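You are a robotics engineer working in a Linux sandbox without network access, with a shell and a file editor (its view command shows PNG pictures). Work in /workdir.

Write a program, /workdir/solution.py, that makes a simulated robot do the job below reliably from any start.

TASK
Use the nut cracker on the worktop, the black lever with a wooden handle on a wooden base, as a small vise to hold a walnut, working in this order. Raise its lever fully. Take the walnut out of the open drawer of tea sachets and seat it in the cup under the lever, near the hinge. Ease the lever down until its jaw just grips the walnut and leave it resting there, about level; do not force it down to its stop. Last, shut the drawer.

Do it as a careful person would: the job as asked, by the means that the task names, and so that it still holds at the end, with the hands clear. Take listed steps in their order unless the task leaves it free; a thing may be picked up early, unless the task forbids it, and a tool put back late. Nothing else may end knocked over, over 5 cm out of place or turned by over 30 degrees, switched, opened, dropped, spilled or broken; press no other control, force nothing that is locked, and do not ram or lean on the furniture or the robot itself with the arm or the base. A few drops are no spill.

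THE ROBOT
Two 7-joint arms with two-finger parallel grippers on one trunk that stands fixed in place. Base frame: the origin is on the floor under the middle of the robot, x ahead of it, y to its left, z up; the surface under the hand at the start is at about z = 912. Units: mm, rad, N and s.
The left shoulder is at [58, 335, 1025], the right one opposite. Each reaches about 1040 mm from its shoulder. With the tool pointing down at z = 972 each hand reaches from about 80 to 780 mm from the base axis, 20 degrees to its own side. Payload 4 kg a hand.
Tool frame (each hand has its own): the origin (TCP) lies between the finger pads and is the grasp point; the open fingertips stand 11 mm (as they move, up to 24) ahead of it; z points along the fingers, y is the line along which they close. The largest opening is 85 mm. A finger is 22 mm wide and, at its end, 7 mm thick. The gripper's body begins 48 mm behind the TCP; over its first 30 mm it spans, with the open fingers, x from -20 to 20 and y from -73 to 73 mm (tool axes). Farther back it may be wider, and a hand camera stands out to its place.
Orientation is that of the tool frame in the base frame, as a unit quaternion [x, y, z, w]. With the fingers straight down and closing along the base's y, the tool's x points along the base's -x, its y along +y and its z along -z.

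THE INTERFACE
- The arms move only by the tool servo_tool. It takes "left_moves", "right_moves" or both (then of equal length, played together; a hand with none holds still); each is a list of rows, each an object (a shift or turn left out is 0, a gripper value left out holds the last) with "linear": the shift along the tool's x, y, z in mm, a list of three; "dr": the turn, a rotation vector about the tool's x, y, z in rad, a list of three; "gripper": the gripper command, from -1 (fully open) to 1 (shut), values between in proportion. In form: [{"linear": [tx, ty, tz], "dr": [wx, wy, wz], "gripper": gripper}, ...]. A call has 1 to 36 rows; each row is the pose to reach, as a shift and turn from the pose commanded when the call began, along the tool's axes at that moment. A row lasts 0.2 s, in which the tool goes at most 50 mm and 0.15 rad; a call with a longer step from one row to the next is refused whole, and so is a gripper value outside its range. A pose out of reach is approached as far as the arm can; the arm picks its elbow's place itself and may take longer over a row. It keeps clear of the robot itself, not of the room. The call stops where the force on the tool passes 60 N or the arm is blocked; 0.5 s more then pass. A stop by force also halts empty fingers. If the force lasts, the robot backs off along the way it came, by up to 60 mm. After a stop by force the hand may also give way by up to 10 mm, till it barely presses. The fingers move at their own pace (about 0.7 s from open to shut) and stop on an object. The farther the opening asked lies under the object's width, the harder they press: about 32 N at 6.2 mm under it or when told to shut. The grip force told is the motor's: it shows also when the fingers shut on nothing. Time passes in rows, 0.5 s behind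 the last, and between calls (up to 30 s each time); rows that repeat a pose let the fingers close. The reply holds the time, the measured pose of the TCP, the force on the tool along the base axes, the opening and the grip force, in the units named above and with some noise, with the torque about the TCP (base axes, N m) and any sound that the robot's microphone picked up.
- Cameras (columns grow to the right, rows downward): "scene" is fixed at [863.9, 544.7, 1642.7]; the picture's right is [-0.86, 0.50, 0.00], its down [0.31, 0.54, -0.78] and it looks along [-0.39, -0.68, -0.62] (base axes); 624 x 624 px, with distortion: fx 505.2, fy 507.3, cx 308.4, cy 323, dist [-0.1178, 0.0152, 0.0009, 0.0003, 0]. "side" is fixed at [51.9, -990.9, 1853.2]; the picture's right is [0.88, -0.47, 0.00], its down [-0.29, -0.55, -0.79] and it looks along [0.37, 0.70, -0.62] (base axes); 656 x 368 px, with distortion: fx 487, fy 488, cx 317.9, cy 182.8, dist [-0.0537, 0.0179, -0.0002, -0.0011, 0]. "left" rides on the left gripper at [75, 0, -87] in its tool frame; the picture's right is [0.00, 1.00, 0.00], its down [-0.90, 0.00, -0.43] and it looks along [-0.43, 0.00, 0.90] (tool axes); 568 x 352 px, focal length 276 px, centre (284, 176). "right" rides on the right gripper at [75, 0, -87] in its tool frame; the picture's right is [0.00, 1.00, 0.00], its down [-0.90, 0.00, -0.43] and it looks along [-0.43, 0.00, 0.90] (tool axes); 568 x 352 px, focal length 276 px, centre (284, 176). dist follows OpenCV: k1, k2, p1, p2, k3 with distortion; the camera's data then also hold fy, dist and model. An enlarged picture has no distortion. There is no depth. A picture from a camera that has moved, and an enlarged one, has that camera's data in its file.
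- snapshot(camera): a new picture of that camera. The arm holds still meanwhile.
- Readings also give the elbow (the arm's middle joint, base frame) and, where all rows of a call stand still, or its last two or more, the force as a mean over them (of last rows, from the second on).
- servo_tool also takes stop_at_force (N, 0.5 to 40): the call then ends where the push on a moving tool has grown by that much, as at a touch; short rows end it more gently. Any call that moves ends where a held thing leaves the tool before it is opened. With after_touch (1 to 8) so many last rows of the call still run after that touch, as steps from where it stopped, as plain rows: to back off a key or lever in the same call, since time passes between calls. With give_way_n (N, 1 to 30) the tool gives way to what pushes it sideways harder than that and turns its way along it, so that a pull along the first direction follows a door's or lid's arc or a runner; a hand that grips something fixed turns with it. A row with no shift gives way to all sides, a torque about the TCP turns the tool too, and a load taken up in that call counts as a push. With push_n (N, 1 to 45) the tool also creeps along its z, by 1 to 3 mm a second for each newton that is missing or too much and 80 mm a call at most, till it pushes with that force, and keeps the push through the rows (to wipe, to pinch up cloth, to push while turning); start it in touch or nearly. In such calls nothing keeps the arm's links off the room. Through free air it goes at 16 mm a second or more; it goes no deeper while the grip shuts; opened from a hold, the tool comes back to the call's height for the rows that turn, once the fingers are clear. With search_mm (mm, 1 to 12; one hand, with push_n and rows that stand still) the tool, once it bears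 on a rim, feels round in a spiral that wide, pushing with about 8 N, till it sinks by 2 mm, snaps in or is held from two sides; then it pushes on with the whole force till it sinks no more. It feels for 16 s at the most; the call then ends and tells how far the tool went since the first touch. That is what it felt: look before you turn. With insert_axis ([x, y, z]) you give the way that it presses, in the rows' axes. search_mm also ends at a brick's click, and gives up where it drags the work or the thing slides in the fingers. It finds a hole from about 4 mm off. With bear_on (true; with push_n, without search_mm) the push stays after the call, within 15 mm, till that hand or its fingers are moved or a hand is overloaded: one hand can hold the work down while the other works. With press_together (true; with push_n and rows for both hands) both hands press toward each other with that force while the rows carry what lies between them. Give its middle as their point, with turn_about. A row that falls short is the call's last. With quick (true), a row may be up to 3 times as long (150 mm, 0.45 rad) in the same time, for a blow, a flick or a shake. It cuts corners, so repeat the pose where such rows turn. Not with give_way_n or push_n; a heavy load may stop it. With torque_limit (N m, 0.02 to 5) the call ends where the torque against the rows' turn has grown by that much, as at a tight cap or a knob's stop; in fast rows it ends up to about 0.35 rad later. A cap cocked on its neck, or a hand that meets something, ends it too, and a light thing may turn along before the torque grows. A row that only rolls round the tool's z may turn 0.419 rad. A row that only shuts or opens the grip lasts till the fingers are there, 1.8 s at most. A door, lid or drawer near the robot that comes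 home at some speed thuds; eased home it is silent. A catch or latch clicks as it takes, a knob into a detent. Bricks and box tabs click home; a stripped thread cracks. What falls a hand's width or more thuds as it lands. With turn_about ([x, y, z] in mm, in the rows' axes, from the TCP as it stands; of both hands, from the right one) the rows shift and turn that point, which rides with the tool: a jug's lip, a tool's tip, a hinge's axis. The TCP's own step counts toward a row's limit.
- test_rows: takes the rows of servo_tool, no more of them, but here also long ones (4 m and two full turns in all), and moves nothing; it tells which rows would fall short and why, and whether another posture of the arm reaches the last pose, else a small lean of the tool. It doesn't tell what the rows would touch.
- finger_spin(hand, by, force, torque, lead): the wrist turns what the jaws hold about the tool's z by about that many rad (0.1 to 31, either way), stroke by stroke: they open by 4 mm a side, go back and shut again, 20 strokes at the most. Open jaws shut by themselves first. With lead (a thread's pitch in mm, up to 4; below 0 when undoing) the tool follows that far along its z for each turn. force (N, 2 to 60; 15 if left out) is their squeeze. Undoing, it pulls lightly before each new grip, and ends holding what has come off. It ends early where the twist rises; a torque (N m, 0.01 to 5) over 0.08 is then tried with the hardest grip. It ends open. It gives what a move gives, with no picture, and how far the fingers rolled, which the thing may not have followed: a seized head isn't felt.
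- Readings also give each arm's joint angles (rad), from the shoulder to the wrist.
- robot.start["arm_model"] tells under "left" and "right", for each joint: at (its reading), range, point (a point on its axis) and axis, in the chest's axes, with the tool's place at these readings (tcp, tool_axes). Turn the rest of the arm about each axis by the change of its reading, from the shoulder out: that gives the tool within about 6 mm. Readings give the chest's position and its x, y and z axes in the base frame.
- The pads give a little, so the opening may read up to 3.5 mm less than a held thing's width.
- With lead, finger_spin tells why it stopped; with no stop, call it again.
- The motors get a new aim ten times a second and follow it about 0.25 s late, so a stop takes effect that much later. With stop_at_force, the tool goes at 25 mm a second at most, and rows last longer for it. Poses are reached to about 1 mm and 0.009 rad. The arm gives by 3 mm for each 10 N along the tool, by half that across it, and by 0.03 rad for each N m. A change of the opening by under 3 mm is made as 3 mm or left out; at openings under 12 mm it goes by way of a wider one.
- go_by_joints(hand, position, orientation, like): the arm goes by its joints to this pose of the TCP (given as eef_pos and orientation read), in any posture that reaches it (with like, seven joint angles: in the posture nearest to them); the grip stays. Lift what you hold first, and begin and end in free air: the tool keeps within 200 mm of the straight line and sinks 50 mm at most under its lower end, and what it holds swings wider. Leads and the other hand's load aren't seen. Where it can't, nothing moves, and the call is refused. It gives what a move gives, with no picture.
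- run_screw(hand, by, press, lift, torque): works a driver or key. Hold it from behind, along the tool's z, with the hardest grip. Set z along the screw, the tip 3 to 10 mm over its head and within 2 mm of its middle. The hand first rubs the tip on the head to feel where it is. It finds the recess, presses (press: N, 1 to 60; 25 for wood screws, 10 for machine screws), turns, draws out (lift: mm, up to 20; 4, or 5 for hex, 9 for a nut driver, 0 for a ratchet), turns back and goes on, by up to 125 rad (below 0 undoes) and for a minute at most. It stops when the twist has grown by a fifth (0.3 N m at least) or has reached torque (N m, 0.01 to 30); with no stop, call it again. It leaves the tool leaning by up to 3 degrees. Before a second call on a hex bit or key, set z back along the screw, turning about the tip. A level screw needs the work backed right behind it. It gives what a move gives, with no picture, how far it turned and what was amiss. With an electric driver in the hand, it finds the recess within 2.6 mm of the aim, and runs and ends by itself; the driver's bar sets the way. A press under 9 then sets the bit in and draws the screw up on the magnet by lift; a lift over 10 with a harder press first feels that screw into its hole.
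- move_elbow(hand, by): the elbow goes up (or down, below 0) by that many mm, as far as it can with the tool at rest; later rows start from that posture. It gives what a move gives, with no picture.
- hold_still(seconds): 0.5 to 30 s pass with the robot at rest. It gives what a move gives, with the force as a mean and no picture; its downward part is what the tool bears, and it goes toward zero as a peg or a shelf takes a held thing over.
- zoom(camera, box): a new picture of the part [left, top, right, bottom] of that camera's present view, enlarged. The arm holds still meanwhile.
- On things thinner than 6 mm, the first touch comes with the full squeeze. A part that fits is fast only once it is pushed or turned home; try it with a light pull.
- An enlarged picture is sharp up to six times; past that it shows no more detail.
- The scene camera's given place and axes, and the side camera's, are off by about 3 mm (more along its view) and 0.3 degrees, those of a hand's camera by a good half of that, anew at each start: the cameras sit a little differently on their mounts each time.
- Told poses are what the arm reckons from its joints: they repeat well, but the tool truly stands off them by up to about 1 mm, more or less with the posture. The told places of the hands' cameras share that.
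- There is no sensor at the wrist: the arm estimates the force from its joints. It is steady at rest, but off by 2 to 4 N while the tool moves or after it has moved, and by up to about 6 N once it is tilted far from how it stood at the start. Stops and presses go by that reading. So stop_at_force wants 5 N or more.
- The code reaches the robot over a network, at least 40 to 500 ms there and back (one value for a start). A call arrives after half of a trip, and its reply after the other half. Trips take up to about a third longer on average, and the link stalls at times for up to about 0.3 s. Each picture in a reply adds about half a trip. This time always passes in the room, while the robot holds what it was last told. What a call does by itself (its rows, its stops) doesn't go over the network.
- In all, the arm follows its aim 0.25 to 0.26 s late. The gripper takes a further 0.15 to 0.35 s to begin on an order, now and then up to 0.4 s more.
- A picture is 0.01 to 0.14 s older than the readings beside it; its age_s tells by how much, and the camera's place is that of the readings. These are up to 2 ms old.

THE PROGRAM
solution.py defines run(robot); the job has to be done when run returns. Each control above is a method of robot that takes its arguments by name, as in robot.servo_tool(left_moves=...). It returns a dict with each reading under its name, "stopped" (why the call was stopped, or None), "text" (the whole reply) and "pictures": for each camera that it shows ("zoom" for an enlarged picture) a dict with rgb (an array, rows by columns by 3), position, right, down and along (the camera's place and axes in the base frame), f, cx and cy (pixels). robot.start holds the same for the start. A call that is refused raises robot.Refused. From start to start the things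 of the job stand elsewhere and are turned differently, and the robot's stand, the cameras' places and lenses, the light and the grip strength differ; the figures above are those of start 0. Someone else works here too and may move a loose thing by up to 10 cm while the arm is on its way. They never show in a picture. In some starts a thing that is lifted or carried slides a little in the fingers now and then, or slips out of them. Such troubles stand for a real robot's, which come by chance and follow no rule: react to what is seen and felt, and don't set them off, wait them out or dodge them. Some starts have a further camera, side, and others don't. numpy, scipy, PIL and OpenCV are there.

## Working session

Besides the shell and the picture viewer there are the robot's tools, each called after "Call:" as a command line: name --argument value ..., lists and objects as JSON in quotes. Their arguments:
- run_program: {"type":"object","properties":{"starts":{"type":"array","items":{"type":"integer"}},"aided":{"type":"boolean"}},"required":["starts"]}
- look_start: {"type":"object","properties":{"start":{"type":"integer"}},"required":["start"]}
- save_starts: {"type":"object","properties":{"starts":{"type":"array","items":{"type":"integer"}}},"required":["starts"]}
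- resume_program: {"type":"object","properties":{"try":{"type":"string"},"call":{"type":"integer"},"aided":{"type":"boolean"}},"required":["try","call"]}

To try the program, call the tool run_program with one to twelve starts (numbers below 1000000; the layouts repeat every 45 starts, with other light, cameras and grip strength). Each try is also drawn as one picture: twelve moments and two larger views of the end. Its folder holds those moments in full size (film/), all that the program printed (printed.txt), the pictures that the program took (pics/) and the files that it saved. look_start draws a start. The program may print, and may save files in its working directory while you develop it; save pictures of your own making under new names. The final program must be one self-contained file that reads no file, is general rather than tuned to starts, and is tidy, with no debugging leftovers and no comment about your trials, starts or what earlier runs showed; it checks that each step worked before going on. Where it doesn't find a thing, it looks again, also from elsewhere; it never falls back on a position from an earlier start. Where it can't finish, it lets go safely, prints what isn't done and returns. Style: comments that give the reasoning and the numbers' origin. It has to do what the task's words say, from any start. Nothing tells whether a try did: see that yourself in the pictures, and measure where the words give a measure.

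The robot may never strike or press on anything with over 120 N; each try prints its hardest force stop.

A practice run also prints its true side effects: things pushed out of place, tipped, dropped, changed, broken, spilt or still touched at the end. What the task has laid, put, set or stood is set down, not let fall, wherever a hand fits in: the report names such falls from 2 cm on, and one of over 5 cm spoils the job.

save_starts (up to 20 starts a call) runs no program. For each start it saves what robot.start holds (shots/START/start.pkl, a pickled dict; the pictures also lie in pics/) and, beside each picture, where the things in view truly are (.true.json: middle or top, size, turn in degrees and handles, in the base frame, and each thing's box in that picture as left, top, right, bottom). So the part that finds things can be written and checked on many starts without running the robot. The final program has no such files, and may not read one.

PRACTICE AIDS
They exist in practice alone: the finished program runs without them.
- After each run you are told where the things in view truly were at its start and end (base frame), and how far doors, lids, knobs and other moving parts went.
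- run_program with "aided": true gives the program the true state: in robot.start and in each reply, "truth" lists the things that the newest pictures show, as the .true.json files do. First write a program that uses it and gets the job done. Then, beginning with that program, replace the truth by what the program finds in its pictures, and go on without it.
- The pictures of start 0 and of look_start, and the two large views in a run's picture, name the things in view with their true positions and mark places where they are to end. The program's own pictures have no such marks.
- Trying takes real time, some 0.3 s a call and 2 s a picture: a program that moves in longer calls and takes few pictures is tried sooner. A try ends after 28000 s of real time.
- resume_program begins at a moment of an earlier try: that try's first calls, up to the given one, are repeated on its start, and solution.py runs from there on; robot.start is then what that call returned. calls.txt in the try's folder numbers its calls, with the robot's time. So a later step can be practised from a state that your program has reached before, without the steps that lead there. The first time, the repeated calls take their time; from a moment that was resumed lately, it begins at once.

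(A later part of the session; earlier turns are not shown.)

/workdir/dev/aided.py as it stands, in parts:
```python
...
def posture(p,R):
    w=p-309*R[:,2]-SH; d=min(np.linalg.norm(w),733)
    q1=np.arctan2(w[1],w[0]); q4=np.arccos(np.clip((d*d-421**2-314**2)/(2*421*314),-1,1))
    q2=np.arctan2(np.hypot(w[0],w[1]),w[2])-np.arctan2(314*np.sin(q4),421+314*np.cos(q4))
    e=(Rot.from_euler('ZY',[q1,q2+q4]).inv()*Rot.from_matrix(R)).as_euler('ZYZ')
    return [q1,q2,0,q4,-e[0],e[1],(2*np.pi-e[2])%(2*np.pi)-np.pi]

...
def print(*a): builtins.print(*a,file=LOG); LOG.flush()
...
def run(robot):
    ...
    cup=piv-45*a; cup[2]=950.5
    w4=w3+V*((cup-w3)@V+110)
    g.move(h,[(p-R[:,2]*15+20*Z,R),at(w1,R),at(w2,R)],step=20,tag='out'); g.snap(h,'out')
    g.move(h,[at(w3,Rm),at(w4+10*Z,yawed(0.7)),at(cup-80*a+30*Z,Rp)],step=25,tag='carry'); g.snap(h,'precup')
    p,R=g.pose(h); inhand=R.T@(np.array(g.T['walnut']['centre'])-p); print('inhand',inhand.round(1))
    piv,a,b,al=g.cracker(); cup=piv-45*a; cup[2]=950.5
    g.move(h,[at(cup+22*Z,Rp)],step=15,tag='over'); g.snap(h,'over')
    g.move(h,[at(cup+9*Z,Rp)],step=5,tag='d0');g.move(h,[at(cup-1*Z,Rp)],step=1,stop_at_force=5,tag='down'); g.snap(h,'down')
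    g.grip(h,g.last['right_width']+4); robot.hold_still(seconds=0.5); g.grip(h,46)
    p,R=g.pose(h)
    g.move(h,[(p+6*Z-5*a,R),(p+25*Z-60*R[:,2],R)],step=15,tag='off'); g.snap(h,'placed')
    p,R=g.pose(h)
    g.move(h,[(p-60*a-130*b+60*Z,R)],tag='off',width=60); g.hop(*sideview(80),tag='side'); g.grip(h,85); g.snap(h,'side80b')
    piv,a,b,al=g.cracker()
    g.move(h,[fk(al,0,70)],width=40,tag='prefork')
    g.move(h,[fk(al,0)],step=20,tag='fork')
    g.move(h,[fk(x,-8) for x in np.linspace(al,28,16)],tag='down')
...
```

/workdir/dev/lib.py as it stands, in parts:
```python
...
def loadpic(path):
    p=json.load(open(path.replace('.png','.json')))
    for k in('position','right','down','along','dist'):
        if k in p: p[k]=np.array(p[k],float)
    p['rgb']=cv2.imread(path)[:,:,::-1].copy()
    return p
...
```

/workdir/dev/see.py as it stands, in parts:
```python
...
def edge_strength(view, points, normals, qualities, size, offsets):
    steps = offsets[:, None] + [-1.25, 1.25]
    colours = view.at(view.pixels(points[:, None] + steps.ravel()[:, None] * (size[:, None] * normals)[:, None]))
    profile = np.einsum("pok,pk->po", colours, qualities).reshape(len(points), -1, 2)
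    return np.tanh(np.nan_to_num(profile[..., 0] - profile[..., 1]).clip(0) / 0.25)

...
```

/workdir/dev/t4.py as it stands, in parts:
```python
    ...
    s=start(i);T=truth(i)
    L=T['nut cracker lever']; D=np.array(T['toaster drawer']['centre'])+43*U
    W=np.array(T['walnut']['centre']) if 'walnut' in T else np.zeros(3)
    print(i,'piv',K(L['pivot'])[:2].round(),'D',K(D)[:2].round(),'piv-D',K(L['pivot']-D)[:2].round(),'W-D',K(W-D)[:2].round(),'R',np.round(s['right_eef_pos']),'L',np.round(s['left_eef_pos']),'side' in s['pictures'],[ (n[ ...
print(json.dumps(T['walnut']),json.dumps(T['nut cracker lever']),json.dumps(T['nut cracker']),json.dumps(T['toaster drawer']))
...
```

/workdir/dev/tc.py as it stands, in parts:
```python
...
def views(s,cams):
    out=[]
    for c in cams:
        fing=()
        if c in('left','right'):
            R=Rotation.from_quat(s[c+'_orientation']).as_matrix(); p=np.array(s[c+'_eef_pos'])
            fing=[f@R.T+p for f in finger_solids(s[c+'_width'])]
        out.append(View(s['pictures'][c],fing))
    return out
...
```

```bash
cd /workdir; cat > dev/core.py <<'E'
"""Clamp a walnut in the nut cracker, then shut the drawer that it came from.

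The right arm does the work, and the left one is drawn back to make room for it. The cracker and the
drawer are found by matching simple solid models of them to the pictures. Every step begins with a
look and ends with a check, so a step that goes wrong can let go and simply begin again.

Lengths are in mm and angles in degrees. The sizes of the things were measured in pictures of them;
those of the robot come from its description and its joint model.
"""
import cv2
import numpy as np
from scipy.spatial import ConvexHull
from scipy.spatial.transform import Rotation

X, Y, Z = np.eye(3)
WORKTOP = 912.0
NUT = 15.5  # the walnut's radius
TRIES = 5  # for each step


class Setback(Exception):
    """An attempt at a step has failed."""


def require(condition, otherwise):
    if not condition:
        raise Setback(otherwise)


# ------------------------------------------------------------------------------------------ geometry

def length(vector):
    return np.linalg.norm(vector, axis=-1)


def unit(vector):
    return np.asarray(vector, float) / length(vector)[..., None]


def turn(axis, degrees):
    return Rotation.from_rotvec(unit(axis) * np.radians(degrees)).as_matrix()


def bearing(vector):
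    return np.degrees(np.arctan2(vector[1], vector[0]))


def frame(z, x):
    """Axes (as columns) with this z, and an x as near to the given one as it can be."""
    z = unit(z)
    x = unit(x - z * (x @ z))
    return np.stack([x, np.cross(z, x), z], 1)


def ring(count):
    angle = np.arange(count) * 2 * np.pi / count
    return np.stack([np.cos(angle), np.sin(angle)], 1)


def grid(radius, spacing):
    """A level square of points round the origin."""
    steps = np.arange(-radius, radius + 0.1, spacing)
    return np.stack(np.meshgrid(steps, steps, [0]), -1).reshape(-1, 3)


def box(x0, x1, y0, y1, z0, z1, bevel=0.0):
    """A convex solid is kept as the list of its corners."""
    corners = np.array([[x, y, z] for x in (x0, x1) for y in (y0, y1) for z in (z0, z1)], float)
    inward = np.sign(corners.mean(0) - corners) * bevel
    return np.concatenate([corners + inward * (1 - axis) for axis in (X, Y, Z)]) if bevel else corners


def rod(radius, z0, z1):
    return np.array([[radius * c, radius * s, z] for z in (z0, z1) for c, s in ring(16)])


def skin(solids):
    """Points on the surfaces of the solids, one to a cell of 8 mm."""
    weights = np.array([[i, j, 16 - i - j] for i in range(17) for j in range(17 - i)]) / 16
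    points = np.concatenate([(weights @ solid[ConvexHull(solid).simplices]).reshape(-1, 3) for solid in solids])
    return points[np.unique(points // 8, axis=0, return_index=True)[1]]


def depth_to(solid, eye, rays):
    """How far each ray runs before it meets the solid (infinity if it misses)."""
    faces = ConvexHull(solid).equations
    slope = rays @ faces[:, :3].T
    reach = -(faces[:, :3] @ eye + faces[:, 3]) / np.where(np.abs(slope) < 1e-9, 1e-9, slope)
    enter, leave = np.where(slope < 0, reach, 0).max(-1), np.where(slope < 0, np.inf, reach).min(-1)
    return np.where(enter < leave, enter, np.inf)


# ------------------------------------------------------------------------------------------ the hand

OPEN = 85.0
SHOULDER = np.array([58.0, -335.0, 1025.0])
UPPER_ARM, FOREARM, WRIST_TO_TCP = 421.0, 314.0, 309.0
CAMERA = np.array([75.0, 0.0, -87.0])
CAMERA_AXES = turn(Y, -25.6)  # it looks along [-0.43, 0, 0.90]; its x is the picture's up
# Knuckles, housing, wrist, cable boss, camera and camera bracket, in the tool frame.
HAND_BODY = [box(-20, 20, -70, 70, -100, -60), rod(40, -145, -85), rod(45, -330, -145),
             box(-50, -28, -20, 20, -125, -85), box(62, 97, -14, 14, -116, -81), box(35, 77, -46, 46, -168, -140)]


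def fingertip(width):
    """How far the fingertips stand ahead of the TCP: they swing on an arc, from 11 (open) to 24 (shut)."""
    return 11 + 13 * np.sqrt(max(0.0, 1 - (width / OPEN) ** 2))


def finger_solids(width):
    end, inner = fingertip(width), width / 2
    pad = np.r_[box(-11, 11, inner, inner + 7, end - 8, end), box(-11, 11, inner, inner + 14, end - 40, end - 14)]
    link = np.r_[box(-19, 19, inner - 2, inner + 24, end - 45, end - 36), box(-20, 20, 5, 73, -65, -60)]
    return [part * [1, side, 1] for side in (1, -1) for part in (pad, link)]


def leaning(toward, tilt, camera_behind=False):
    """Tool axes with the fingers tilted from straight down toward a level direction, closing level."""
    axes = turn(np.cross(toward, Z), tilt) @ frame(-Z, toward)
    return axes @ turn(Z, 180) if camera_behind else axes


def viewpoint(target, direction, distance, up):
    """The tool pose from which the hand's camera sees the target along this direction."""
    axes = frame(direction, up) @ CAMERA_AXES.T
    return target - distance * unit(direction) - axes @ CAMERA, axes


def elbow_up(position, axes):
    """The right arm's joint angles for a pose, with the elbow straight above the line to the wrist."""
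    wrist = position - WRIST_TO_TCP * axes[:, 2] - SHOULDER
    bend = np.arccos(np.clip((wrist @ wrist - UPPER_ARM ** 2 - FOREARM ** 2) / (2 * UPPER_ARM * FOREARM), -1, 0.99))
    pan = np.arctan2(wrist[1], wrist[0])
    dip = np.arctan2(length(wrist[:2]), wrist[2]) - np.arctan2(FOREARM * np.sin(bend), UPPER_ARM + FOREARM * np.cos(bend))
    twist, nod, roll = (Rotation.from_euler("ZY", [pan, dip + bend]).inv() * Rotation.from_matrix(axes)).as_euler("ZYZ")
    return np.array([pan, dip, 0, bend, -twist, nod, -roll % (2 * np.pi) - np.pi]).tolist()


# ------------------------------------------------------------------------------------------ pictures

# Colours are kept as logarithms (of brightness, red / green and green / blue), and only their differences
# between neighbouring spots are used for the cracker and the drawer: exposure and colour cast drop out.
# Brightness counts less, as shadows change it too.
BRIGHT, RED, YELLOW = np.diag([0.4, 1, 1])
WARM = (RED + YELLOW) / 2 ** 0.5


class View:
    """A picture with its camera. What lies outside it or behind the fingers reads as NaN."""

    def __init__(self, picture, fingers=(), mount_error=0.0):
        self.focal = picture["f"]
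        # The half pixel moves the origin from the first pixel's corner to its middle.
        lens = np.array([[self.focal, 0, picture["cx"] - 0.5],
                         [0, picture.get("fy", self.focal), picture["cy"] - 0.5], [0, 0, 1]])
        # The blur and the 5 grey levels keep the grain of dark spots from passing for colour.
        r, g, b = cv2.split(np.log(cv2.GaussianBlur(np.float32(picture["rgb"]), (0, 0), 1.0) + 5))
        self.colour = cv2.merge([(r + g + b) / 3, r - g, g - b])
        if picture.get("dist") is not None:
            bent, lens = lens, lens * [0.9, 0.9, 1]  # a shorter lens keeps the corners in
            maps = cv2.initUndistortRectifyMap(bent, np.array(picture["dist"], float), None, lens, r.shape[::-1], cv2.CV_32FC1)
            self.colour = cv2.remap(self.colour, *maps, cv2.INTER_LINEAR, borderValue=(np.nan,) * 3)
        self.eye = np.array(picture["position"], float) - mount_error
        self.axes = np.array([picture["right"], picture["down"], picture["along"]], float)
        self.matrix = lens @ self.axes
        hidden = np.zeros(r.shape, np.uint8)
        for solid in fingers:
            rim = cv2.convexHull(self.pixels(solid).round().astype(np.int32))
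            cv2.fillConvexPoly(hidden, rim, 1)
            cv2.polylines(hidden, [rim], True, 1, int(self.focal / 24))  # 2.5 mm to spare, 120 mm off
        self.colour[hidden > 0] = np.nan

    def pixels(self, points):
        scaled = (points - self.eye) @ self.matrix.T
        return scaled[..., :2] / np.maximum(scaled[..., 2:], 1.0)

    def at(self, points):
        """The colours at which points of the room appear."""
        pixels = np.float32(self.pixels(points)).reshape(len(points), -1, 2)
        return cv2.remap(self.colour, pixels, None, cv2.INTER_LINEAR, borderValue=(np.nan,) * 3).reshape(points.shape)


# -------------------------------------------------------------------------------------------- models

class Thing:
    """A model whose state is x, y, heading and one joint. Its own x runs away from the robot, its y to
    the left, and its z is 0 on the worktop.

    solids() gives convex parts, each with the quality in which it exceeds what lies round it (None for
    a part that only hides others). contrasts() gives groups of point pairs: in each pair the first point
    should have more of the group's quality, which is scaled so that a clear difference is 1.
    """

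    def __init__(self, *state):
        self.state = np.array(state, float)
        self.origin, self.axes, self.joint = np.r_[state[:2], WORKTOP], turn(Z, state[2]), state[3]
        self.rear, self.left = self.axes[:, 0], self.axes[:, 1]

    def shifted(self, change):
        return type(self)(*(self.state + change))

    def with_joint(self, joint):
        return type(self)(*self.state[:3], joint)

    def point(self, local):
        return self.origin + np.array(local, float) @ self.axes.T

    def local(self, points):
        return (points - self.origin) @ self.axes


class Cracker(Thing):
    """The origin lies under the hinge, and the joint is the lever's angle over the level."""
    NAME = "nut cracker"
    TRAVEL = (-6, 80)
    MIDDLE = np.array([-115.0, 0, 0])
    HINGE = np.array([0, 0, 63.0])
    SEAT = np.array([-45.0, 0, 39.0])  # the middle of a walnut that lies in the cup
    BASE_TOP = 19.0
    HANDLE_RADIUS = 12.6

    def on_lever(self, local):
        return self.HINGE + np.array(local, float) @ turn(Y, self.joint).T

    def solids(self):
        return [(box(-262, 32, -49.5, 49.5, 0, self.BASE_TOP, 2.5), WARM),  # wooden base
                (box(-66, -23, -21, 21, 17, 32, 3), -BRIGHT),  # cup
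                (box(-16, 15.5, 14, 21.5, 18, 75, 2), -BRIGHT),  # the hinge's two cheeks
                (box(-16, 15.5, -21.5, -14, 18, 75, 2), -BRIGHT),
                (self.on_lever(box(-152, 10, -10.5, 10.5, -7, 7, 1.5)), -BRIGHT),  # black bar
                (self.on_lever(rod(self.HANDLE_RADIUS, -252, -152)[:, ::-1]), BRIGHT)]  # wooden handle

    def contrasts(self):
        run = np.linspace(-200, 15, 6)
        bar = [self.on_lever([-r, 0, 0]) for r in (0, 45, 90, 135)]
        handle = [self.on_lever([-r, 0, 0]) for r in (170, 192, 214, 236)]
        # Wood beside grey worktop on three sides, black iron in the middle, a pale handle on the bar.
        return [(WARM / 0.35, [([x, 38, 19], [x, 75, 0]) for x in run]),
                (WARM / 0.35, [([x, -38, 19], [x, -75, 0]) for x in run]),
                (WARM / 0.35, [([18, y, 19], [x, y, 0]) for x in (55, 80) for y in (-38, 38)]),
                (BRIGHT / 0.35, [([x, y, 0], [x, y / 6, 30]) for x in (-55, -30, 0) for y in (-75, 75)]),
                (BRIGHT / 0.35, [([x, y, 0], p) for p, x, y in zip(bar, run[::-1], (75, -75, 75, -75))]),
                (BRIGHT / 0.35, list(zip(handle, bar[::-1])))]


class Drawer(Thing):
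    """The origin lies on the worktop's edge over the drawer's middle, and the joint is how far it is out."""
    NAME = "drawer"
    TRAVEL = (0, 340)
    MIDDLE = np.array([-100.0, 0, 0])
    FACE = 20.5  # x of the front's face when shut
    SACHETS = -161.0  # z of their tops

    def solids(self):
        out = -self.joint * X
        return [(box(self.FACE, 40, -139, 139, -180, -75, 1.5) + out, -WARM),  # blue front
                (box(40, 500, 113, 123, -165, -96) + out, BRIGHT),  # side walls, front wall, floor
                (box(40, 500, -123, -113, -165, -96) + out, BRIGHT),
                (box(40, 50, -113, 113, -165, -96) + out, None),
                (box(40, 500, -113, 113, -170, -163) + out, None),
                (box(0, 600, -600, 600, -44, -1), None),  # the worktop, with its wooden edge
                (box(40, 600, -600, 600, -88, -44), None),  # the rail under it
                (box(28.5, 600, -600, 600, -1, 0), -WARM)]  # its grey top

    def contrasts(self):
        rows = np.array([72, 118, 153, 199]) - self.joint
        across = (-120, -60, 0, 60, 120)
        # Red sachets between green and darker ones, wood behind the blue front, and the worktop's edge.
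        return [(RED / 0.6, [([x, 15, -162], [x, 57, -162]) for x in rows]),
                (RED / 0.8, [([x, -57, -162], [x, 85, -162]) for x in rows]),
                (YELLOW / 0.7, [([x, 72, -162], [x, -72, -162]) for x in rows]),
                (WARM / 1.0, [([60 - self.joint, y * 0.8, -96], [30 - self.joint, y, -78]) for y in across]),
                (WARM / 0.3, [([16, 3 * y, 0], [50, 3 * y, 0]) for y in across])]


class Pads(Thing):
    """The open finger pads, with the shift along the tool's axes by which they seem out of place."""

    def __init__(self, position, axes, shift=(0, 0, 0)):
        self.position, self.axes, self.state = position, axes, np.array(shift, float)
        self.origin = position + axes @ self.state

    def shifted(self, change):
        return Pads(self.position, self.axes, self.state + change)

    def solids(self):
        dark_face, lit_edge = box(-10, 11.6, 42.7, 42.8, -28, 9.2), box(11.5, 11.6, 43.6, 49.4, -27.4, 9.2)
        return [(part * [1, side, 1], quality) for side in (1, -1)
                for part, quality in ((dark_face, -BRIGHT), (lit_edge, BRIGHT))]


# ------------------------------------------------------------------------------------ finding things

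def search(views, guess, span, swing, allowed=None):
    """Try every place within span and every heading within swing of the guess, in steps of 7 mm and
    5 degrees. Gives the three best (thing, score); a view that shows all contrasts adds 1 to a score."""
    step = 7.0
    count = int(2 * span / step) + 1
    corner = guess.point(guess.MIDDLE) - [span, span, 0]
    tests = [(quality, np.array(pairs, float) - guess.MIDDLE) for quality, pairs in guess.contrasts()]
    images = [[np.float32(view.colour @ quality) for quality, _ in tests] for view in views]

    def probe(view, image, point):
        # A model point sweeps a level plane as the place varies, so one warp reads it for all places.
        warp = view.matrix @ np.stack([step * X, step * Y, corner + point - view.eye], 1)
        return cv2.warpPerspective(image, warp, (count, count), borderValue=np.nan,
                                   flags=cv2.WARP_INVERSE_MAP | cv2.INTER_NEAREST)

    def mark(view, image, pairs):
        gap = np.array([probe(view, image, p) - probe(view, image, q) for p, q in pairs])
        return mean_seen(gap.clip(-1, 1), 0, 0.6 * len(pairs)).clip(0.02)

    headings, scores = guess.state[2] + np.arange(-swing, swing + 1, 5), []
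    for heading in headings:
        # The product asks for all contrasts at once: a wooden edge alone is no cracker.
        marks = [[mark(view, image, pairs @ turn(Z, heading).T) for image, (_, pairs) in zip(own, tests)]
                 for view, own in zip(views, images)]
        scores.append(cv2.GaussianBlur((np.prod(marks, 1) ** (2 / len(tests))).sum(0), (0, 0), 0.8))
    places = corner + step * np.dstack([*np.meshgrid(range(count), range(count)), np.zeros((count, count))])
    scores = np.array(scores) * (allowed(places) if allowed else 1)
    found = []
    for _ in range(3):
        k, row, column = np.unravel_index(scores.argmax(), scores.shape)
        origin = places[row, column] - turn(Z, headings[k]) @ guess.MIDDLE
        found.append((type(guess)(*origin[:2], headings[k], guess.joint), scores[k, row, column]))
        scores[np.abs(headings - headings[k]) <= 20, max(row - 5, 0):row + 6, max(column - 5, 0):column + 6] = 0
    return found


def mean_seen(values, axis, least):
    """The mean of what is in view; with fewer than least values the missing ones count as 0."""
    seen = np.isfinite(values)
    return np.where(seen, values, 0).sum(axis) / np.maximum(seen.sum(axis), least)


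def outline(view, thing):
    """Points on the visible outlines of the thing's parts. Gives a function that places them for any
    state, and for each the outward direction, the quality to look for and the size of a pixel there."""
    solids = [(thing.point(solid), quality) for solid, quality in thing.solids()]
    found, first = [], 0
    for owner, (solid, quality) in enumerate(solids):
        if quality is not None:
            hull = ConvexHull(solid)
            spacing = length(solid.mean(0) - view.eye) / 70  # about 4 pixels
            facing = hull.equations @ np.r_[view.eye, 1] > 0
            # The outline runs where a face toward the camera meets one that is turned away.
            for face, beside in zip(hull.simplices[facing], hull.neighbors[facing]):
                for k in np.flatnonzero(~facing[beside]):
                    i, j = np.delete(face, k)
                    normal = unit(np.cross(solid[i] - view.eye, solid[j] - view.eye))
                    normal *= np.sign(normal @ (solid[i] - solid.mean(0)))
                    n = round(length(solid[i] - solid[j]) / spacing)
                    found += [(owner, first + i, first + j, (t + 0.5) / n, *normal, *quality) for t in range(n)]
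        first += len(solid)
    owners, ends, share, normals, qualities = np.split(np.array(found), [1, 3, 4, 7], 1)

    def place(other):
        corners = other.point(np.concatenate([solid for solid, _ in other.solids()]))[ends.astype(int)]
        return corners[:, 0] * (1 - share) + corners[:, 1] * share

    points = place(thing)
    distance = length(points - view.eye)
    keep = np.isfinite(view.at(points)[:, 0])
    for other, (solid, quality) in enumerate(solids):
        # No edge shows behind another part, nor in front of a part of the same colour.
        alike = quality is not None and (qualities == quality).all(1)
        for margin in (-2, 2):
            depth = depth_to(solid, view.eye, unit(points + margin * normals - view.eye))
            keep &= (owners[:, 0] == other) | ~((depth < distance - 5) | (np.isfinite(depth) & alike))
    return (lambda other: place(other)[keep]), normals[keep], qualities[keep], distance[keep] / view.focal


def edge_strength(view, points, strides, qualities, offsets):
    """How clearly (0 to 1) the quality falls outward, at these offsets in pixels from each point."""
    steps = (offsets[:, None] + [-1.25, 1.25]).ravel()
    colours = view.at(points[:, None] + steps[:, None] * strides[:, None])
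    profile = np.einsum("pok,pk->po", colours, qualities).reshape(len(points), -1, 2)
    return np.tanh(np.nan_to_num(profile[..., 0] - profile[..., 1]).clip(0) / 0.25)


def settle(strength, offsets, slopes, doubt, spread, change):
    """The change of state that lays an outline on the edges near it. Each point is drawn to the edges
    within about spread of it; slopes tell how the points move with the state, and doubt how far each
    number of the state may be off. A point with no edge near it pulls nothing."""
    for _ in range(12):
        pull = strength * np.exp(-0.5 * ((offsets - (slopes @ change)[:, None]) / spread) ** 2)
        total = pull.sum(1) + 1e-9
        weight = total / (total + 0.15)
        change = np.linalg.solve(slopes.T * weight @ slopes + np.diag(1 / np.square(doubt)),
                                 slopes.T @ (weight * (pull @ offsets) / total))
    return change


def fit(view, thing, doubt, spreads=(8, 4, 2, 1.2)):
    """Fit a model to the picture's edges, coarse to fine. Gives it with the support (0 to 1) that each
    point of its outline has there."""
    for spread in spreads:
        place, normals, qualities, pixel = outline(view, thing)
        if len(pixel) < 40:  # too little of it is in view
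            return thing, np.zeros(1)
        points, strides = place(thing), normals * pixel[:, None]
        slopes = np.stack([((place(thing.shifted(0.1 * e)) - points) * normals).sum(1) / (0.1 * pixel)
                           for e in np.eye(len(doubt))], 1)
        offsets = np.arange(-3.5 * spread, 3.5 * spread + 0.1, 0.5)
        strength = edge_strength(view, points, strides, qualities, offsets) ** 3  # favours the clear edges
        thing = thing.shifted(settle(strength, offsets, slopes, doubt, spread, np.zeros(len(doubt))))
    met = edge_strength(view, place(thing), strides, qualities, np.arange(-1, 1.1, 0.5)).max(1)
    return thing, (met / 0.6).clip(0, 1)


def locate(view, guess, joints=None):
    """The thing near the guess, or None. Given joints, the joint is measured too, starting from each."""
    def best(starts):
        # A sum over the outline, not a mean: a model earns nothing by slipping out of view.
        fits = [fit(view, start, (20, 20, 8, 0.01 if joints is None else 8)) for start in starts]
        return max(fits, key=lambda result: (result[1] - 0.6).sum())

    # Somebody may have moved it by 10 cm.
    thing, support = best([guess] + [thing for thing, _ in search([view], guess, 130, 30)])
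    if joints is not None:
        thing, support = best([thing] + [thing.with_joint(joint) for joint in joints])
    return thing if support.mean() > 0.72 else None


def spokes(view, places, radii, count):
    """Colours on rings that face the camera round each place, and the two axes of each ring."""
    ahead = unit(places - view.eye)
    across = unit(np.cross(ahead, view.axes[1]))
    disc = np.stack([across, np.cross(ahead, across)], -2)
    return view.at(places[:, None, None] + radii[:, None] * (ring(count) @ disc)[:, :, None]), disc


def shell_likeness(colour):
    """High for light brown. Grey and green have too little red, red sachets too much for their yellow."""
    light, red, yellow = np.moveaxis(colour, -1, 0)
    return 0.6 * light - 4 * (0.48 - red).clip(0) - 1.2 * (red - 0.75).clip(0) - 1.5 * (red - yellow - 0.15).clip(0)


def spot_walnut(view, places):
    """Which of the places holds a brown disc of the walnut's size, with how sure that is (0 to 1)."""
    if not len(places):
        return None, 0.0
    colours, _ = spokes(view, places, NUT + np.array([-11.5, -7.5, -4.5, 3, 5.5]), 24)
    like, (_, red, yellow) = shell_likeness(colours), np.moveaxis(colours[:, :, :3], -1, 0)
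    # Five sixths of the inside have to be more like shell than the outside is, on all sides.
    inside = np.sort(like[..., :3].reshape(len(places), -1))[:, 12, None]
    brown = np.where(np.isfinite(red), (red > 0.27) & (yellow > 0.25) & (red - yellow < 0.4), np.nan)
    score = mean_seen(np.tanh((inside - like[..., 3:].mean(-1)) / 0.2), 1, 14) * mean_seen(brown, (1, 2), 54) ** 2
    place = places[score.argmax()]
    # Its middle comes from a slightly oval outline laid on the edge of the shell.
    offsets = np.arange(-8, 8.1, 0.5)
    colours, disc = spokes(view, place[None], NUT + np.arange(-9, 9.1, 0.5), 48)
    like = shell_likeness(colours[0])
    strength = np.tanh(np.nan_to_num(like[:, :-4] - like[:, 4:]).clip(0) / 0.4) ** 2
    c, s = ring(48).T
    slopes, change = np.stack([c, s, np.ones(48), c * c - s * s, 2 * c * s], 1), np.zeros(5)
    for spread in (3, 2, 1.5):
        change = settle(strength, offsets, slopes, (3, 3, 0.15, 0.3, 0.3), spread, change)
    return place + change[:2] @ disc[0], score.max()


# ------------------------------------------------------------------------------------------- the arm

def hand_pose(reading, hand):
    return np.array(reading[hand + "_eef_pos"]), Rotation.from_quat(reading[hand + "_orientation"]).as_matrix()


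def fingers_of(reading, hand):
    position, axes = hand_pose(reading, hand)
    return [position + solid @ axes.T for solid in finger_solids(reading[hand + "_width"])]


class Arm:
    """The right arm and its camera. A pose is a pair of position and axes."""

    def __init__(self, robot):
        self.robot, self.reading = robot, robot.start
        self.mount_error = np.zeros(3)  # of the camera's told place, along the tool's axes

    @property
    def pose(self):
        return hand_pose(self.reading, "right")

    @property
    def width(self):
        return self.reading["right_width"]

    def servo(self, poses, width=None, step=35.0, hold=0, **options):
        """Pass through the poses on straight lines, step mm to a row. Tells whether the move was stopped."""
        path = [self.pose]
        for position, axes in poses:
            here, turned = path[-1]
            twist = Rotation.from_matrix(turned.T @ axes).as_rotvec()
            n = int(max(length(position - here) / step, length(twist) / 0.13)) + 1  # a row may turn 0.15 rad
            path += [(here + (position - here) * k / n, turned @ Rotation.from_rotvec(twist * k / n).as_matrix())
                     for k in range(1, n + 1)]
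        path += path[-1:] * hold
        for first in range(0, len(path) - 1, 36):
            here, turned = path[first]
            rows = [{"linear": (turned.T @ (position - here)).tolist(),
                     "dr": Rotation.from_matrix(turned.T @ axes).as_rotvec().tolist()}
                    for position, axes in path[first + 1:first + 37]]
            if width is not None:
                rows[0]["gripper"] = float(1 - 2 * width / OPEN)
            self.reading = self.robot.servo_tool(right_moves=rows, **options)
            if self.reading["stopped"]:
                return True
        return False

    def move(self, *poses, **options):
        """A move that has to arrive."""
        require(not self.servo(poses, **options), self.reading["stopped"])
        require(length(self.pose[0] - poses[-1][0]) < 15, "the arm fell short")

    def swing(self, position, axes):
        """A long way through free air. Going by the joints also unwinds the arm for the work there."""
        try:
            self.reading = self.robot.go_by_joints(hand="right", position=position.tolist(), like=elbow_up(position, axes),
                                                   orientation=Rotation.from_matrix(axes).as_quat().tolist())
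        except self.robot.Refused:
            self.move((position, axes))
        require(not self.reading["stopped"], self.reading["stopped"])

    def grip(self, width):
        self.servo([self.pose], width=width, hold=1)

    def look(self, around=None, radius=None):
        """The hand's view, or an enlarged one of a spot: that is exposed for the spot alone."""
        position, axes = self.pose
        if around is None:
            picture = self.robot.snapshot(camera="right")["pictures"]["right"]
        else:
            whole = self.robot.start["pictures"]["right"]
            up, right, ahead = ((around - position) @ axes - CAMERA) @ CAMERA_AXES
            size = np.array(whole["rgb"].shape[1::-1])
            half = size * np.clip(radius * whole["f"] / ahead / size[1], 1 / 12, 1 / 2)
            middle = np.clip(size / 2 + whole["f"] * np.array([right, -up]) / ahead, half, size - half)
            part = np.r_[middle - half, middle + half].round().astype(int).tolist()
            picture = self.robot.zoom(camera="right", box=part)["pictures"]["zoom"]
        return View(picture, fingers_of(self.reading, "right"), axes @ self.mount_error)

    def calibrate(self):
        """The camera sits a few mm off its told place. The open pads show by how much."""
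        view = View(self.robot.snapshot(camera="right")["pictures"]["right"])
        pads, support = fit(view, Pads(*self.pose), (1, 1, 1), (5, 2.5, 1.2))
        if support.mean() > 0.7:
            self.mount_error = pads.state


# ------------------------------------------------------------------------------------------- the job

class Job:
    def __init__(self, robot):
        self.robot, self.arm = robot, Arm(robot)
        self.cracker = self.drawer = None
        self.nut = None  # where the walnut was last seen or held
        self.in_hand = None  # while it is held, its middle in the tool frame

    # Looking

    def survey(self):
        """Find the drawer and the cracker roughly, and draw the left arm back from over the drawer."""
        start = self.robot.start
        views = [View(picture, fingers_of(start, name) if name in ("left", "right") else ())
                 for name, picture in start["pictures"].items() if name != "side"]
        # The upper arm upright and the hand high and close: clear of the cupboards and of the right arm.
        tucked = Rotation.from_matrix(leaning(unit([1, -0.1, 0]), 12, camera_behind=True))
        self.robot.go_by_joints(hand="left", position=[365, 255, 1335], orientation=tucked.as_quat().tolist(),
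                                like=[0.25, 0, 0, 0.9, 0, 2.0, 2.9])
        # The search covers all that lies within reach ahead of the robot, at any heading.
        self.drawer = self.find(Drawer(600, 0, 0, 250), views)
        self.cracker = self.find(Cracker(615, 0, 0, Cracker.TRAVEL[0]), views)
        self.arm.swing(*self.above_cracker())
        self.arm.grip(OPEN)
        self.arm.calibrate()

    def find(self, guess, views=()):
        """Search widely, in the given views and then from one lookout after another."""
        on_worktop = (lambda places: self.drawer.local(places)[..., 0] > 40) if isinstance(guess, Cracker) else None
        for lookout in (None, 10, 40, -20):
            if lookout is not None:
                ahead = turn(Z, lookout) @ X
                self.arm.swing(SHOULDER + 280 * ahead + 260 * Z, leaning(ahead, 0, camera_behind=True))
                views = [self.arm.look(), View(self.robot.snapshot(camera="scene")["pictures"]["scene"])]
            if views:
                thing, score = search(views, guess, 500, 175, on_worktop)[0]
                if score > 0.55:
                    return thing
        raise Setback(f"the {guess.NAME} is not to be seen")

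    def travel(self, position, axes):
        """Swing to a pose. From one side of the lever to the other the way leads round in front of it."""
        cracker = self.cracker
        if (cracker.local(position)[1] < -60) != (cracker.local(self.arm.pose[0])[1] < -60):
            self.arm.swing(cracker.point([-260, -60, 193]), leaning(unit(cracker.rear + cracker.left), 30))
        self.arm.swing(position, axes)

    def above_cracker(self):
        return viewpoint(self.cracker.point([-110, 0, 23]), 0.35 * self.cracker.rear - Z, 340, self.cracker.rear)

    def beside_cracker(self):
        """The picture's long side is upright here, so that the whole lever shows at any angle."""
        cracker = self.cracker
        target = cracker.point([-70, 0, 93 + 0.8 * max(cracker.joint, 0)])
        return viewpoint(target, cracker.axes @ [-0.2, 1, -0.55], 300, cracker.rear)

    def see_cracker(self, from_side=True):
        """Measure the cracker's place, and from the side also the lever's angle (to about half a degree)."""
        for _ in range(3):
            self.arm.swing(*(self.beside_cracker() if from_side else self.above_cracker()))
            self.arm.grip(OPEN)
            guess = self.cracker
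            seen = locate(self.arm.look(), guess, range(-6, 81, 7) if from_side else None)
            self.cracker = seen or self.find(guess)
            # Far from where it was expected, it may have been only partly in view.
            if seen and length(seen.origin - guess.origin) < 40 and abs(seen.joint - guess.joint) < 20:
                return
        raise Setback("the nut cracker cannot be made out")

    def confirm_cracker(self):
        """A last look from where the hand is, before it closes in."""
        guess = self.cracker
        self.cracker = locate(self.arm.look(), guess) or guess
        require(length(self.cracker.origin - guess.origin) < 20, "the nut cracker has been moved")

    def see_drawer(self, pose, joints):
        self.travel(*pose)
        self.arm.grip(OPEN)
        seen = locate(self.arm.look(), self.drawer, joints)
        self.drawer = seen or self.drawer
        return seen

    # The lever. Friction holds it at any angle. The cracker stands loose and slides under a few newtons,
    # so the hand follows the lever's arc closely and never holds the handle fast for long.

    def on_arc(self, angle, radius, above=0.0):
        """A point of the lever, or above it, with the lever at this angle."""
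        return self.cracker.point(self.cracker.with_joint(angle).on_lever([-radius, 0, above]))

    def lift_handle(self):
        """Down on its stop the handle leaves no room for a finger under it: pinch it and lift it to 30 degrees."""
        arm, low = self.arm, self.cracker.joint

        def pinch(angle, back=0.0, up=0.0):
            axes = leaning(self.cracker.rear, 56 - (angle - low))  # the hand turns with the lever
            # The fingertips end 9 mm past the handle's axis, clear of the base.
            return self.on_arc(angle, 225) - (fingertip(24) - 9 + back) * axes[:, 2] + up * Z, axes

        arm.move(pinch(low, 70, 30), width=50)
        self.confirm_cracker()
        arm.move(pinch(low, 35), pinch(low), step=15)
        arm.grip(19)
        require(21 < arm.width < 28, "the fingers missed the handle")  # it is 25 mm thick
        arm.move(*[pinch(angle) for angle in np.linspace(low, 30, 12)[1:]])
        self.cracker = self.cracker.with_joint(30)
        arm.grip(50)
        position, axes = pinch(30, 45)
        arm.move(*[(position + self.cracker.axes @ [-10, y, 0], axes) for y in (0, -100)])

    def guide_lever(self, goal):
        """Lead the lever to an angle with the fingers open on both sides of the handle, coming from its
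        right. Only one finger touches, so small errors cannot drag the cracker along."""
        arm, cracker, gap = self.arm, self.cracker, 40
        play = np.sign(goal - cracker.joint) * (gap / 2 - cracker.HANDLE_RADIUS)

        def fork(angle, shift=0.0, back=0.0):
            lever = cracker.axes @ turn(Y, angle)
            # Low down, the hand dips toward the handle so that its body stays over the worktop.
            axes = frame(lever @ turn(X, np.interp(angle, [28, 80], [-20, 0])) @ Y, lever[:, 0])
            return self.on_arc(angle, 195) - shift * axes[:, 1] - (fingertip(gap) - 18 + back) * axes[:, 2], axes

        arm.move(fork(cracker.joint, back=70), width=gap)
        arm.move(fork(cracker.joint), step=20)
        # The last fifth goes slowly, since it may end on the lever's stop.
        angles = np.interp(np.arange(22), [0, 11, 21], [cracker.joint, goal + (cracker.joint - goal) / 5, goal])
        arm.move(*[fork(angle, play) for angle in angles], hold=2)
        self.cracker = cracker.with_joint(min(goal, Cracker.TRAVEL[1]))
        arm.move(fork(self.cracker.joint), fork(self.cracker.joint, back=70), step=25)

    def raise_lever(self):
        top = Cracker.TRAVEL[1]
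        self.see_cracker(from_side=self.cracker.joint > Cracker.TRAVEL[0])
        if self.cracker.joint < 20:
            if self.cracker.local(self.arm.pose[0])[1] < -60:
                self.see_cracker(from_side=False)
            self.lift_handle()
            self.see_cracker()
            require(self.cracker.joint > 20, "the lever did not come up")
        self.guide_lever(top + 1)  # a degree more makes up for the arm's give
        self.see_cracker()
        require(self.cracker.joint > top - 1.5, f"the lever stands at {self.cracker.joint:.0f} degrees")

    def lower_lever(self):
        """Lead the lever most of the way down, then ease it onto the walnut with the shut fingertips."""
        arm = self.arm
        self.travel(*self.beside_cracker())
        self.see_cracker()
        if self.cracker.joint > 35:
            self.guide_lever(28)
            self.see_cracker()
            require(self.cracker.joint < 35, "the lever did not come down")
        axes, radius = leaning(self.cracker.rear, 30), 220
        corner = axes @ [-11, 0, fingertip(0)]  # the fingertips' lowest edge

        def press(angle, above=0.0):
            return self.on_arc(angle, radius, Cracker.HANDLE_RADIUS + above) - corner, axes

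        def angle_reached():
            x, _, z = self.cracker.local(arm.pose[0] + corner) - Cracker.HINGE
            return np.degrees(np.arctan2(z, -x) - Cracker.HANDLE_RADIUS / radius)

        angle = self.cracker.joint
        arm.swing(press(angle, 25)[0] - 100 * self.cracker.left, axes)
        arm.move(press(angle, 25), width=0)
        self.confirm_cracker()
        # At 10 degrees the jaw is still 8 mm over a walnut that it meets when level.
        arm.move(*[press(between) for between in np.linspace(angle + 1, min(angle + 1, 10), 8)], hold=2)
        # From there it goes 1 mm a row till it meets 6 N. The force reading wanders by up to 4 N, so only
        # a stop that comes twice at the same angle is the walnut. The lever's own stop is never reached.
        stops = [np.inf, angle_reached() + 1]
        while abs(stops[-1] - stops[-2]) > 0.4:
            require(len(stops) < 9, "the touch on the walnut is not clear")
            path = [press(between) for between in np.arange(angle_reached(), Cracker.TRAVEL[0] + 1.5, -0.27)]
            require(arm.servo(path, stop_at_force=6), "the jaw met no walnut")
            stops.append(angle_reached())
            arm.move(press(stops[-1], 5), hold=2)
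        self.cracker = self.cracker.with_joint(stops[-1])
        position = press(stops[-1], 40)[0]
        arm.move((position, axes), (position + self.cracker.axes @ [0, -100, 40], axes))
        self.see_cracker()
        require(abs(self.cracker.joint) < 5, f"the lever rests at {self.cracker.joint:.0f} degrees")

    # The walnut

    def resting_places(self, around, radius):
        """Where the walnut's middle can lie near a point: in the drawer, or on the worktop and the cracker."""
        places = around * [1, 1, 0] + grid(radius, 3) + (WORKTOP + NUT) * Z
        x, y, _ = self.drawer.local(places).T
        if around[2] < WORKTOP:
            return places[(x > 60 - self.drawer.joint) & (x < 60) & (np.abs(y) < 102)] + Drawer.SACHETS * Z
        on_cracker = self.cracker.local(places)
        on_base = (np.abs(on_cracker - Cracker.MIDDLE)[:, :2] < [147, 50]).all(1)
        places[on_base, 2] += Cracker.BASE_TOP
        places[length((on_cracker - Cracker.SEAT)[:, :2]) < 25, 2] = WORKTOP + Cracker.SEAT[2]
        return places[x > 0]

    def see_walnut(self, around, radius):
        nut, sureness = spot_walnut(self.arm.look(around, radius + 2 * NUT), self.resting_places(around, radius))
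        if sureness > 0.7:
            self.nut = nut
        return sureness > 0.7

    def lookouts(self):
        """Spots to search for the walnut, each with a pose that looks onto it; the likeliest first."""
        drawer, cracker = self.drawer, self.cracker
        inside = drawer.point([-78, 0, Drawer.SACHETS + NUT])
        up = drawer.axes @ [0.25, 1, 0]
        spots = [(inside, viewpoint(inside, drawer.axes @ [0.05, 0.03, -1], 335, up)),
                 (inside + 40 * drawer.rear, viewpoint(inside + 40 * drawer.rear, drawer.axes @ [0.45, 0.3, -1], 335, up))]
        if self.nut is None:
            return spots
        # It has been dropped. The camera keeps 200 mm in front of the hinge, clear of the raised lever.
        way = np.arange(0, drawer.local(cracker.origin)[1] - 180, -180)
        for spot in [self.nut] * int(drawer.local(self.nut)[0] > 0) + [drawer.point([x, y, 0]) for x in (100, 280) for y in way]:
            spot = np.r_[spot[:2], WORKTOP + NUT]
            sight = max(110, cracker.local(spot)[0] + 200) * cracker.rear - 310 * Z
            spots.append((spot, viewpoint(spot, sight, length(sight), cracker.rear)))
        return sorted(spots, key=lambda entry: length((entry[0] - self.nut)[:2]))

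    def find_walnut(self):
        for spot, pose in self.lookouts():
            if spot[2] < WORKTOP:
                self.see_drawer(pose, self.drawer.joint + np.array([-20, 20]))
            else:
                self.travel(*pose)
                self.arm.grip(OPEN)
                self.cracker = locate(self.arm.look(), self.cracker) or self.cracker
            if self.see_walnut(spot, 115):
                return
        raise Setback("the walnut is not to be seen")

    def grasp(self, axes, back=0.0, up=0.0):
        """The fingertips end 8 mm past the walnut's middle, and 3 mm higher so as to clear what it lies on."""
        return self.nut + (3 + up) * Z - (fingertip(2 * NUT) - 8 + back) * axes[:, 2], axes

    def plan_grasp(self, opening):
        """The lean of the hand that keeps it farthest from the drawer, the worktop and the cracker."""
        hand = skin(finger_solids(opening) + HAND_BODY)
        obstacles = [ConvexHull(thing.point(solid)) for thing in (self.drawer, self.cracker) for solid, _ in thing.solids()]
        # What the walnut lies on is left out: grasp() keeps the same distance from it at any lean.
        obstacles = [np.unique(hull.equations.round(6), axis=0) for hull in obstacles if hull.max_bound[2] > self.nut[2] - 8]
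        options = []
        for heading in bearing(self.nut - SHOULDER) + np.arange(-70, 31, 5):
            for tilt in range(20, 61, 5):
                position, axes = self.grasp(leaning(turn(Z, heading) @ X, tilt))
                # With the arm 30 mm short of stretched, the elbow still has some bend in hand.
                if length(position - WRIST_TO_TCP * axes[:, 2] - SHOULDER) < UPPER_ARM + FOREARM - 30:
                    points = np.c_[position + hand @ axes.T, np.ones(len(hand))]
                    room = min((points @ faces.T).max(1).min() for faces in obstacles)
                    # 15 mm of room is plenty. Beyond that, a pose like the one at the cup is preferred.
                    merit = min(room, 15) - 0.15 * abs(tilt - 47) - 0.01 * abs(heading - self.cracker.state[2])
                    options.append((merit, room, axes))
        require(options, "the walnut is out of reach")
        _, room, axes = max(options, key=lambda option: option[0])
        require(room > -2, "there is no room for the hand at the walnut")
        return axes

    def pick_walnut(self):
        arm, opening = self.arm, 50  # 9 mm to spare on each side
        axes = self.plan_grasp(opening)
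        for back, up in ((90, 40), (45, 8)):
            arm.move(self.grasp(axes, back, up), width=opening, step=25)
            require(self.see_walnut(self.nut, 15), "the walnut is no longer there")
        arm.servo([self.grasp(axes)], step=10, stop_at_force=10)
        require(length(arm.pose[0] - self.grasp(axes)[0]) < 6, "the hand met something on its way to the walnut")
        arm.grip(22)  # 6 mm under its least width gives the full squeeze
        require(26 < arm.width < 43, "the fingers missed the walnut")
        position, axes = arm.pose
        self.in_hand = (self.nut - position) @ axes * [1, 0, 1]  # the jaws have centred it

    def carry(self, *stations, **options):
        """Take the walnut through pairs of a place for its middle and tool axes. Tells whether it was stopped."""
        stopped = self.arm.servo([(place - axes @ self.in_hand, axes) for place, axes in stations], **options)
        if stopped:
            self.arm.grip(22)
        position, axes = self.arm.pose
        self.nut = position + axes @ self.in_hand
        if self.arm.width < 26:
            self.in_hand = None
            raise Setback("the walnut slipped out of the fingers")
        return stopped

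    def check_hold(self):
        """See whether the walnut has slid along the pads. The camera sees its slide across the line of sight,
        which is about level; the rest is felt when it is set down."""
        position, axes = self.arm.pose
        across = unit(np.cross(self.in_hand - CAMERA, Y))
        places = position + (self.in_hand + np.arange(-12, 12.1)[:, None] * across) @ axes.T
        nut, sureness = spot_walnut(self.arm.look(self.nut, 3 * NUT), places)
        if sureness > 0.7:
            self.in_hand = (nut - position) @ axes * [1, 0, 1]

    def bring_walnut(self):
        """Carry it low, and only over the drawer and the worktop: it cannot fall far or to the floor."""
        drawer, axes = self.drawer, self.arm.pose[1]
        # At a tilt of 45 degrees or more the camera clears the raised lever.
        tilt = max(45, np.degrees(np.arccos(-axes[2, 2])))
        final = leaning(self.cracker.rear, tilt)
        twist = Rotation.from_matrix(final @ axes.T).as_rotvec()
        begun = Rotation.from_rotvec(0.25 * twist).as_matrix() @ axes
        height = 45  # the fingers then pass 13 mm over the cracker's base
        stations = [(self.nut + 20 * Z - 15 * axes[:, 2], axes)]
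        if self.nut[2] < WORKTOP:
            # Up in front of the worktop's edge, then across that edge within the drawer's width.
            x, y = min(drawer.local(self.nut)[0], -68), np.clip(drawer.local(self.nut)[1], -40, 40)
            stations += [(drawer.point([x, y, -52]), axes), (drawer.point([x, y, height]), axes),
                         (drawer.point([120, -30, height]), begun)]
        else:
            stations += [(np.r_[stations[0][0][:2], max(stations[0][0][2], WORKTOP + height)], axes)]
        require(not self.carry(*stations, step=20), self.arm.reading["stopped"])
        # The lever is approached from its front.
        x, y, _ = self.cracker.local(self.nut)
        before_cup = Cracker.SEAT + [-80, 0, 30]
        stations = [(self.cracker.point([min(x, before_cup[0]), np.clip(y, -110, 110), max(height + 10, self.nut[2] - WORKTOP)]), final)]
        require(not self.carry(*stations, step=25), self.arm.reading["stopped"])
        self.check_hold()
        require(not self.carry((self.cracker.point(before_cup), final), step=25), self.arm.reading["stopped"])

    def set_in_cup(self):
        arm = self.arm
        seen = locate(arm.look(), self.cracker)
        require(seen, "the cup is not where it was")
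        self.cracker = seen
        seat, axes = seen.point(Cracker.SEAT), leaning(seen.rear, np.degrees(np.arccos(-arm.pose[1][2, 2])))
        require(not self.carry((seat + [0, 0, 30] - 50 * seen.rear, axes), (seat + 22 * Z, axes), step=15), arm.reading["stopped"])
        # Down at 1 mm a row until the walnut, or a fingertip on the cup's rim, touches.
        self.carry((seat + 14 * Z, axes), step=4)
        self.carry((seat - 2 * Z, axes), step=1, stop_at_force=5)
        require(self.nut[2] < seat[2] + 15, "the walnut met something over the cup")
        # The fingers part slightly at first, so that they still steady it as it settles.
        self.in_hand = None
        arm.grip(arm.width + 4)
        arm.grip(46)
        position = arm.pose[0]
        arm.move((position + 6 * Z - 5 * seen.rear, axes), (position + 25 * Z - 60 * axes[:, 2], axes), step=15)
        self.confirm_cracker()
        require(self.see_walnut(self.cracker.point(Cracker.SEAT), 24), "the walnut is not in the cup")

    def seated(self):
        return length(self.nut - self.cracker.point(Cracker.SEAT)) < 8

    def seat_walnut(self):
        self.find_walnut()
        if not self.seated():
            self.pick_walnut()
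            self.bring_walnut()
            self.set_in_cup()
            require(self.seated(), "the walnut lies beside the cup's middle")
        position, axes = self.arm.pose
        self.arm.move((position + self.cracker.axes @ [-60, -130, 60], axes), width=60)

    # The drawer

    def shut_drawer(self):
        """Push its front with the shut fingertips. It draws itself in over the last 20 mm."""
        arm = self.arm

        def in_front():
            return viewpoint(self.drawer.point([-93, 0, -122]), self.drawer.axes @ [0.45, 0.3, -1], 340, self.drawer.axes @ [0.7, 1, 0])

        def push(out, up=0.0):
            # The hand leans further as it goes, so that its body keeps clear of the worktop's edge.
            axes = leaning(self.drawer.axes @ unit([1, 0.6, 0]), np.interp(out, [30, 240], [50, 35]), camera_behind=True)
            # The spot lies right of the handle, and the fingertips' corner leads their middle by 7.5 mm.
            return self.drawer.point([Drawer.FACE - 7.5 - out, -92, up - 117]) - fingertip(0) * axes[:, 2], axes

        everywhere = range(0, Drawer.TRAVEL[1], 20)
        self.see_drawer(in_front(), everywhere)
        out = self.drawer.joint
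        arm.swing(*push(max(out + 45, 120), up=130))  # 45 mm clears the handle on the way down
        arm.move(push(max(out + 45, 120)), width=0)
        arm.move(push(out + 15))
        if out > 40:
            arm.move(push(out - 10), step=5, hold=2)
            arm.move(push(30), step=14, hold=2)
        # It is home when the push is stopped where the shut front stands; a stiff one gets a firmer push.
        for force in (12, 25, 40):
            stopped = arm.servo([push(8)], step=3, stop_at_force=force) or arm.servo([push(-15)], step=1, stop_at_force=force)
            out = (push(0)[0] - arm.pose[0]) @ self.drawer.rear
            if stopped and out < 8:
                break
        self.drawer = self.drawer.with_joint(max(out, 0))
        position, axes = arm.pose
        arm.move((position + self.drawer.axes @ [-80, 0, 20], axes), (position + self.drawer.axes @ [-160, 0, 180], axes))
        require(stopped and out < 8, "the drawer does not go home")
        self.see_drawer(in_front(), everywhere)
        require(self.drawer.joint < 8, "the drawer has come open again")

    def let_go(self):
        """Set down the walnut if it is held, open the fingers and back off to a safe height."""
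        arm = self.arm
        position, axes = arm.pose
        if self.in_hand is not None:
            arm.servo([(np.r_[position[:2], WORKTOP + Drawer.SACHETS + NUT], axes)], step=3, stop_at_force=6)
            position = arm.pose[0]
            self.nut, self.in_hand = position + axes @ self.in_hand, None
        if arm.width > 15:  # shut fingers hold nothing, and may lack the room to open
            arm.grip(max(arm.width, 50))
        back = position - 90 * axes[:, 2]
        arm.servo([(back, axes), (np.r_[back[:2], max(back[2], WORKTOP + 150)], axes)], step=20)


def run(robot):
    job = Job(robot)
    steps = [("find the nut cracker and the drawer", job.survey), ("raise the lever", job.raise_lever),
             ("seat the walnut in the cup", job.seat_walnut), ("ease the lever onto the walnut", job.lower_lever),
             ("shut the drawer", job.shut_drawer)]
    for done, (name, step) in enumerate(steps):
        for _ in range(TRIES):
            try:
                step()
                break
            except (Setback, robot.Refused) as setback:
                print(f"Could not {name} at this attempt: {setback}.")
                job.let_go()
        else:
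            print("Not done: " + "; ".join(name for name, _ in steps[done:]) + ".")
            return
    print(f"Done: the lever rests on the walnut at {job.cracker.joint:.1f} degrees, and the drawer is shut.")
E
cat > dev/t5.py <<'E'
import sys,time; sys.path.insert(0,'dev')
import importlib, numpy as np
import core as C, aided as A
from lib import runpics,K,U,V
a,b=U,V
# equivalence of helpers
print(np.abs(C.leaning(a,56)-A.leaning(a,56)).max(), np.abs(C.leaning(a,12,True)-A.leaning(a,12,180)).max())
t=np.array([600,-300,950.]); d=b-0.55*C.Z-0.2*a
p,R=C.viewpoint(t,d,300,a); p2,R2=A.view(t,d,300,a); print(np.abs(p-p2).max(),np.abs(R-R2).max(),np.round(C.elbow_up(p,R),2),np.round(A.posture(p,R),2))
cr=C.Cracker(600,-400,-45,30)
for al in (28,50,80):
    tt=np.radians(np.interp(al,[28,80],[20,0])); r=np.radians(al)
    R2=A.frame(b*np.cos(tt)-np.sin(tt)*(np.sin(r)*a+np.cos(r)*C.Z),np.cos(r)*a-np.sin(r)*C.Z)
    lever=cr.axes@C.turn(C.Y,al); R=C.frame(lever@C.turn(C.X,np.interp(al,[28,80],[-20,0]))@C.Y,lever[:,0])
    print(np.abs(R-R2).max(), np.sign(R[:,1]@(a+C.Z)))
print(len(C.skin(C.finger_solids(50)+C.HAND_BODY)))
E
python3 dev/t5.py
```

```text
2.220446049250313e-16 1.1102230246251565e-16
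0.015528301130018463 0.0001269368717852215 [-0.86  0.21  0.    2.28 -1.44  1.05  0.98] [-0.86  0.21  0.    2.28 -1.44  1.06  0.98]
1.1102230246251565e-16 -1.0
5.551115123125783e-17 -1.0
1.1102230246251565e-16 -1.0
2426
```

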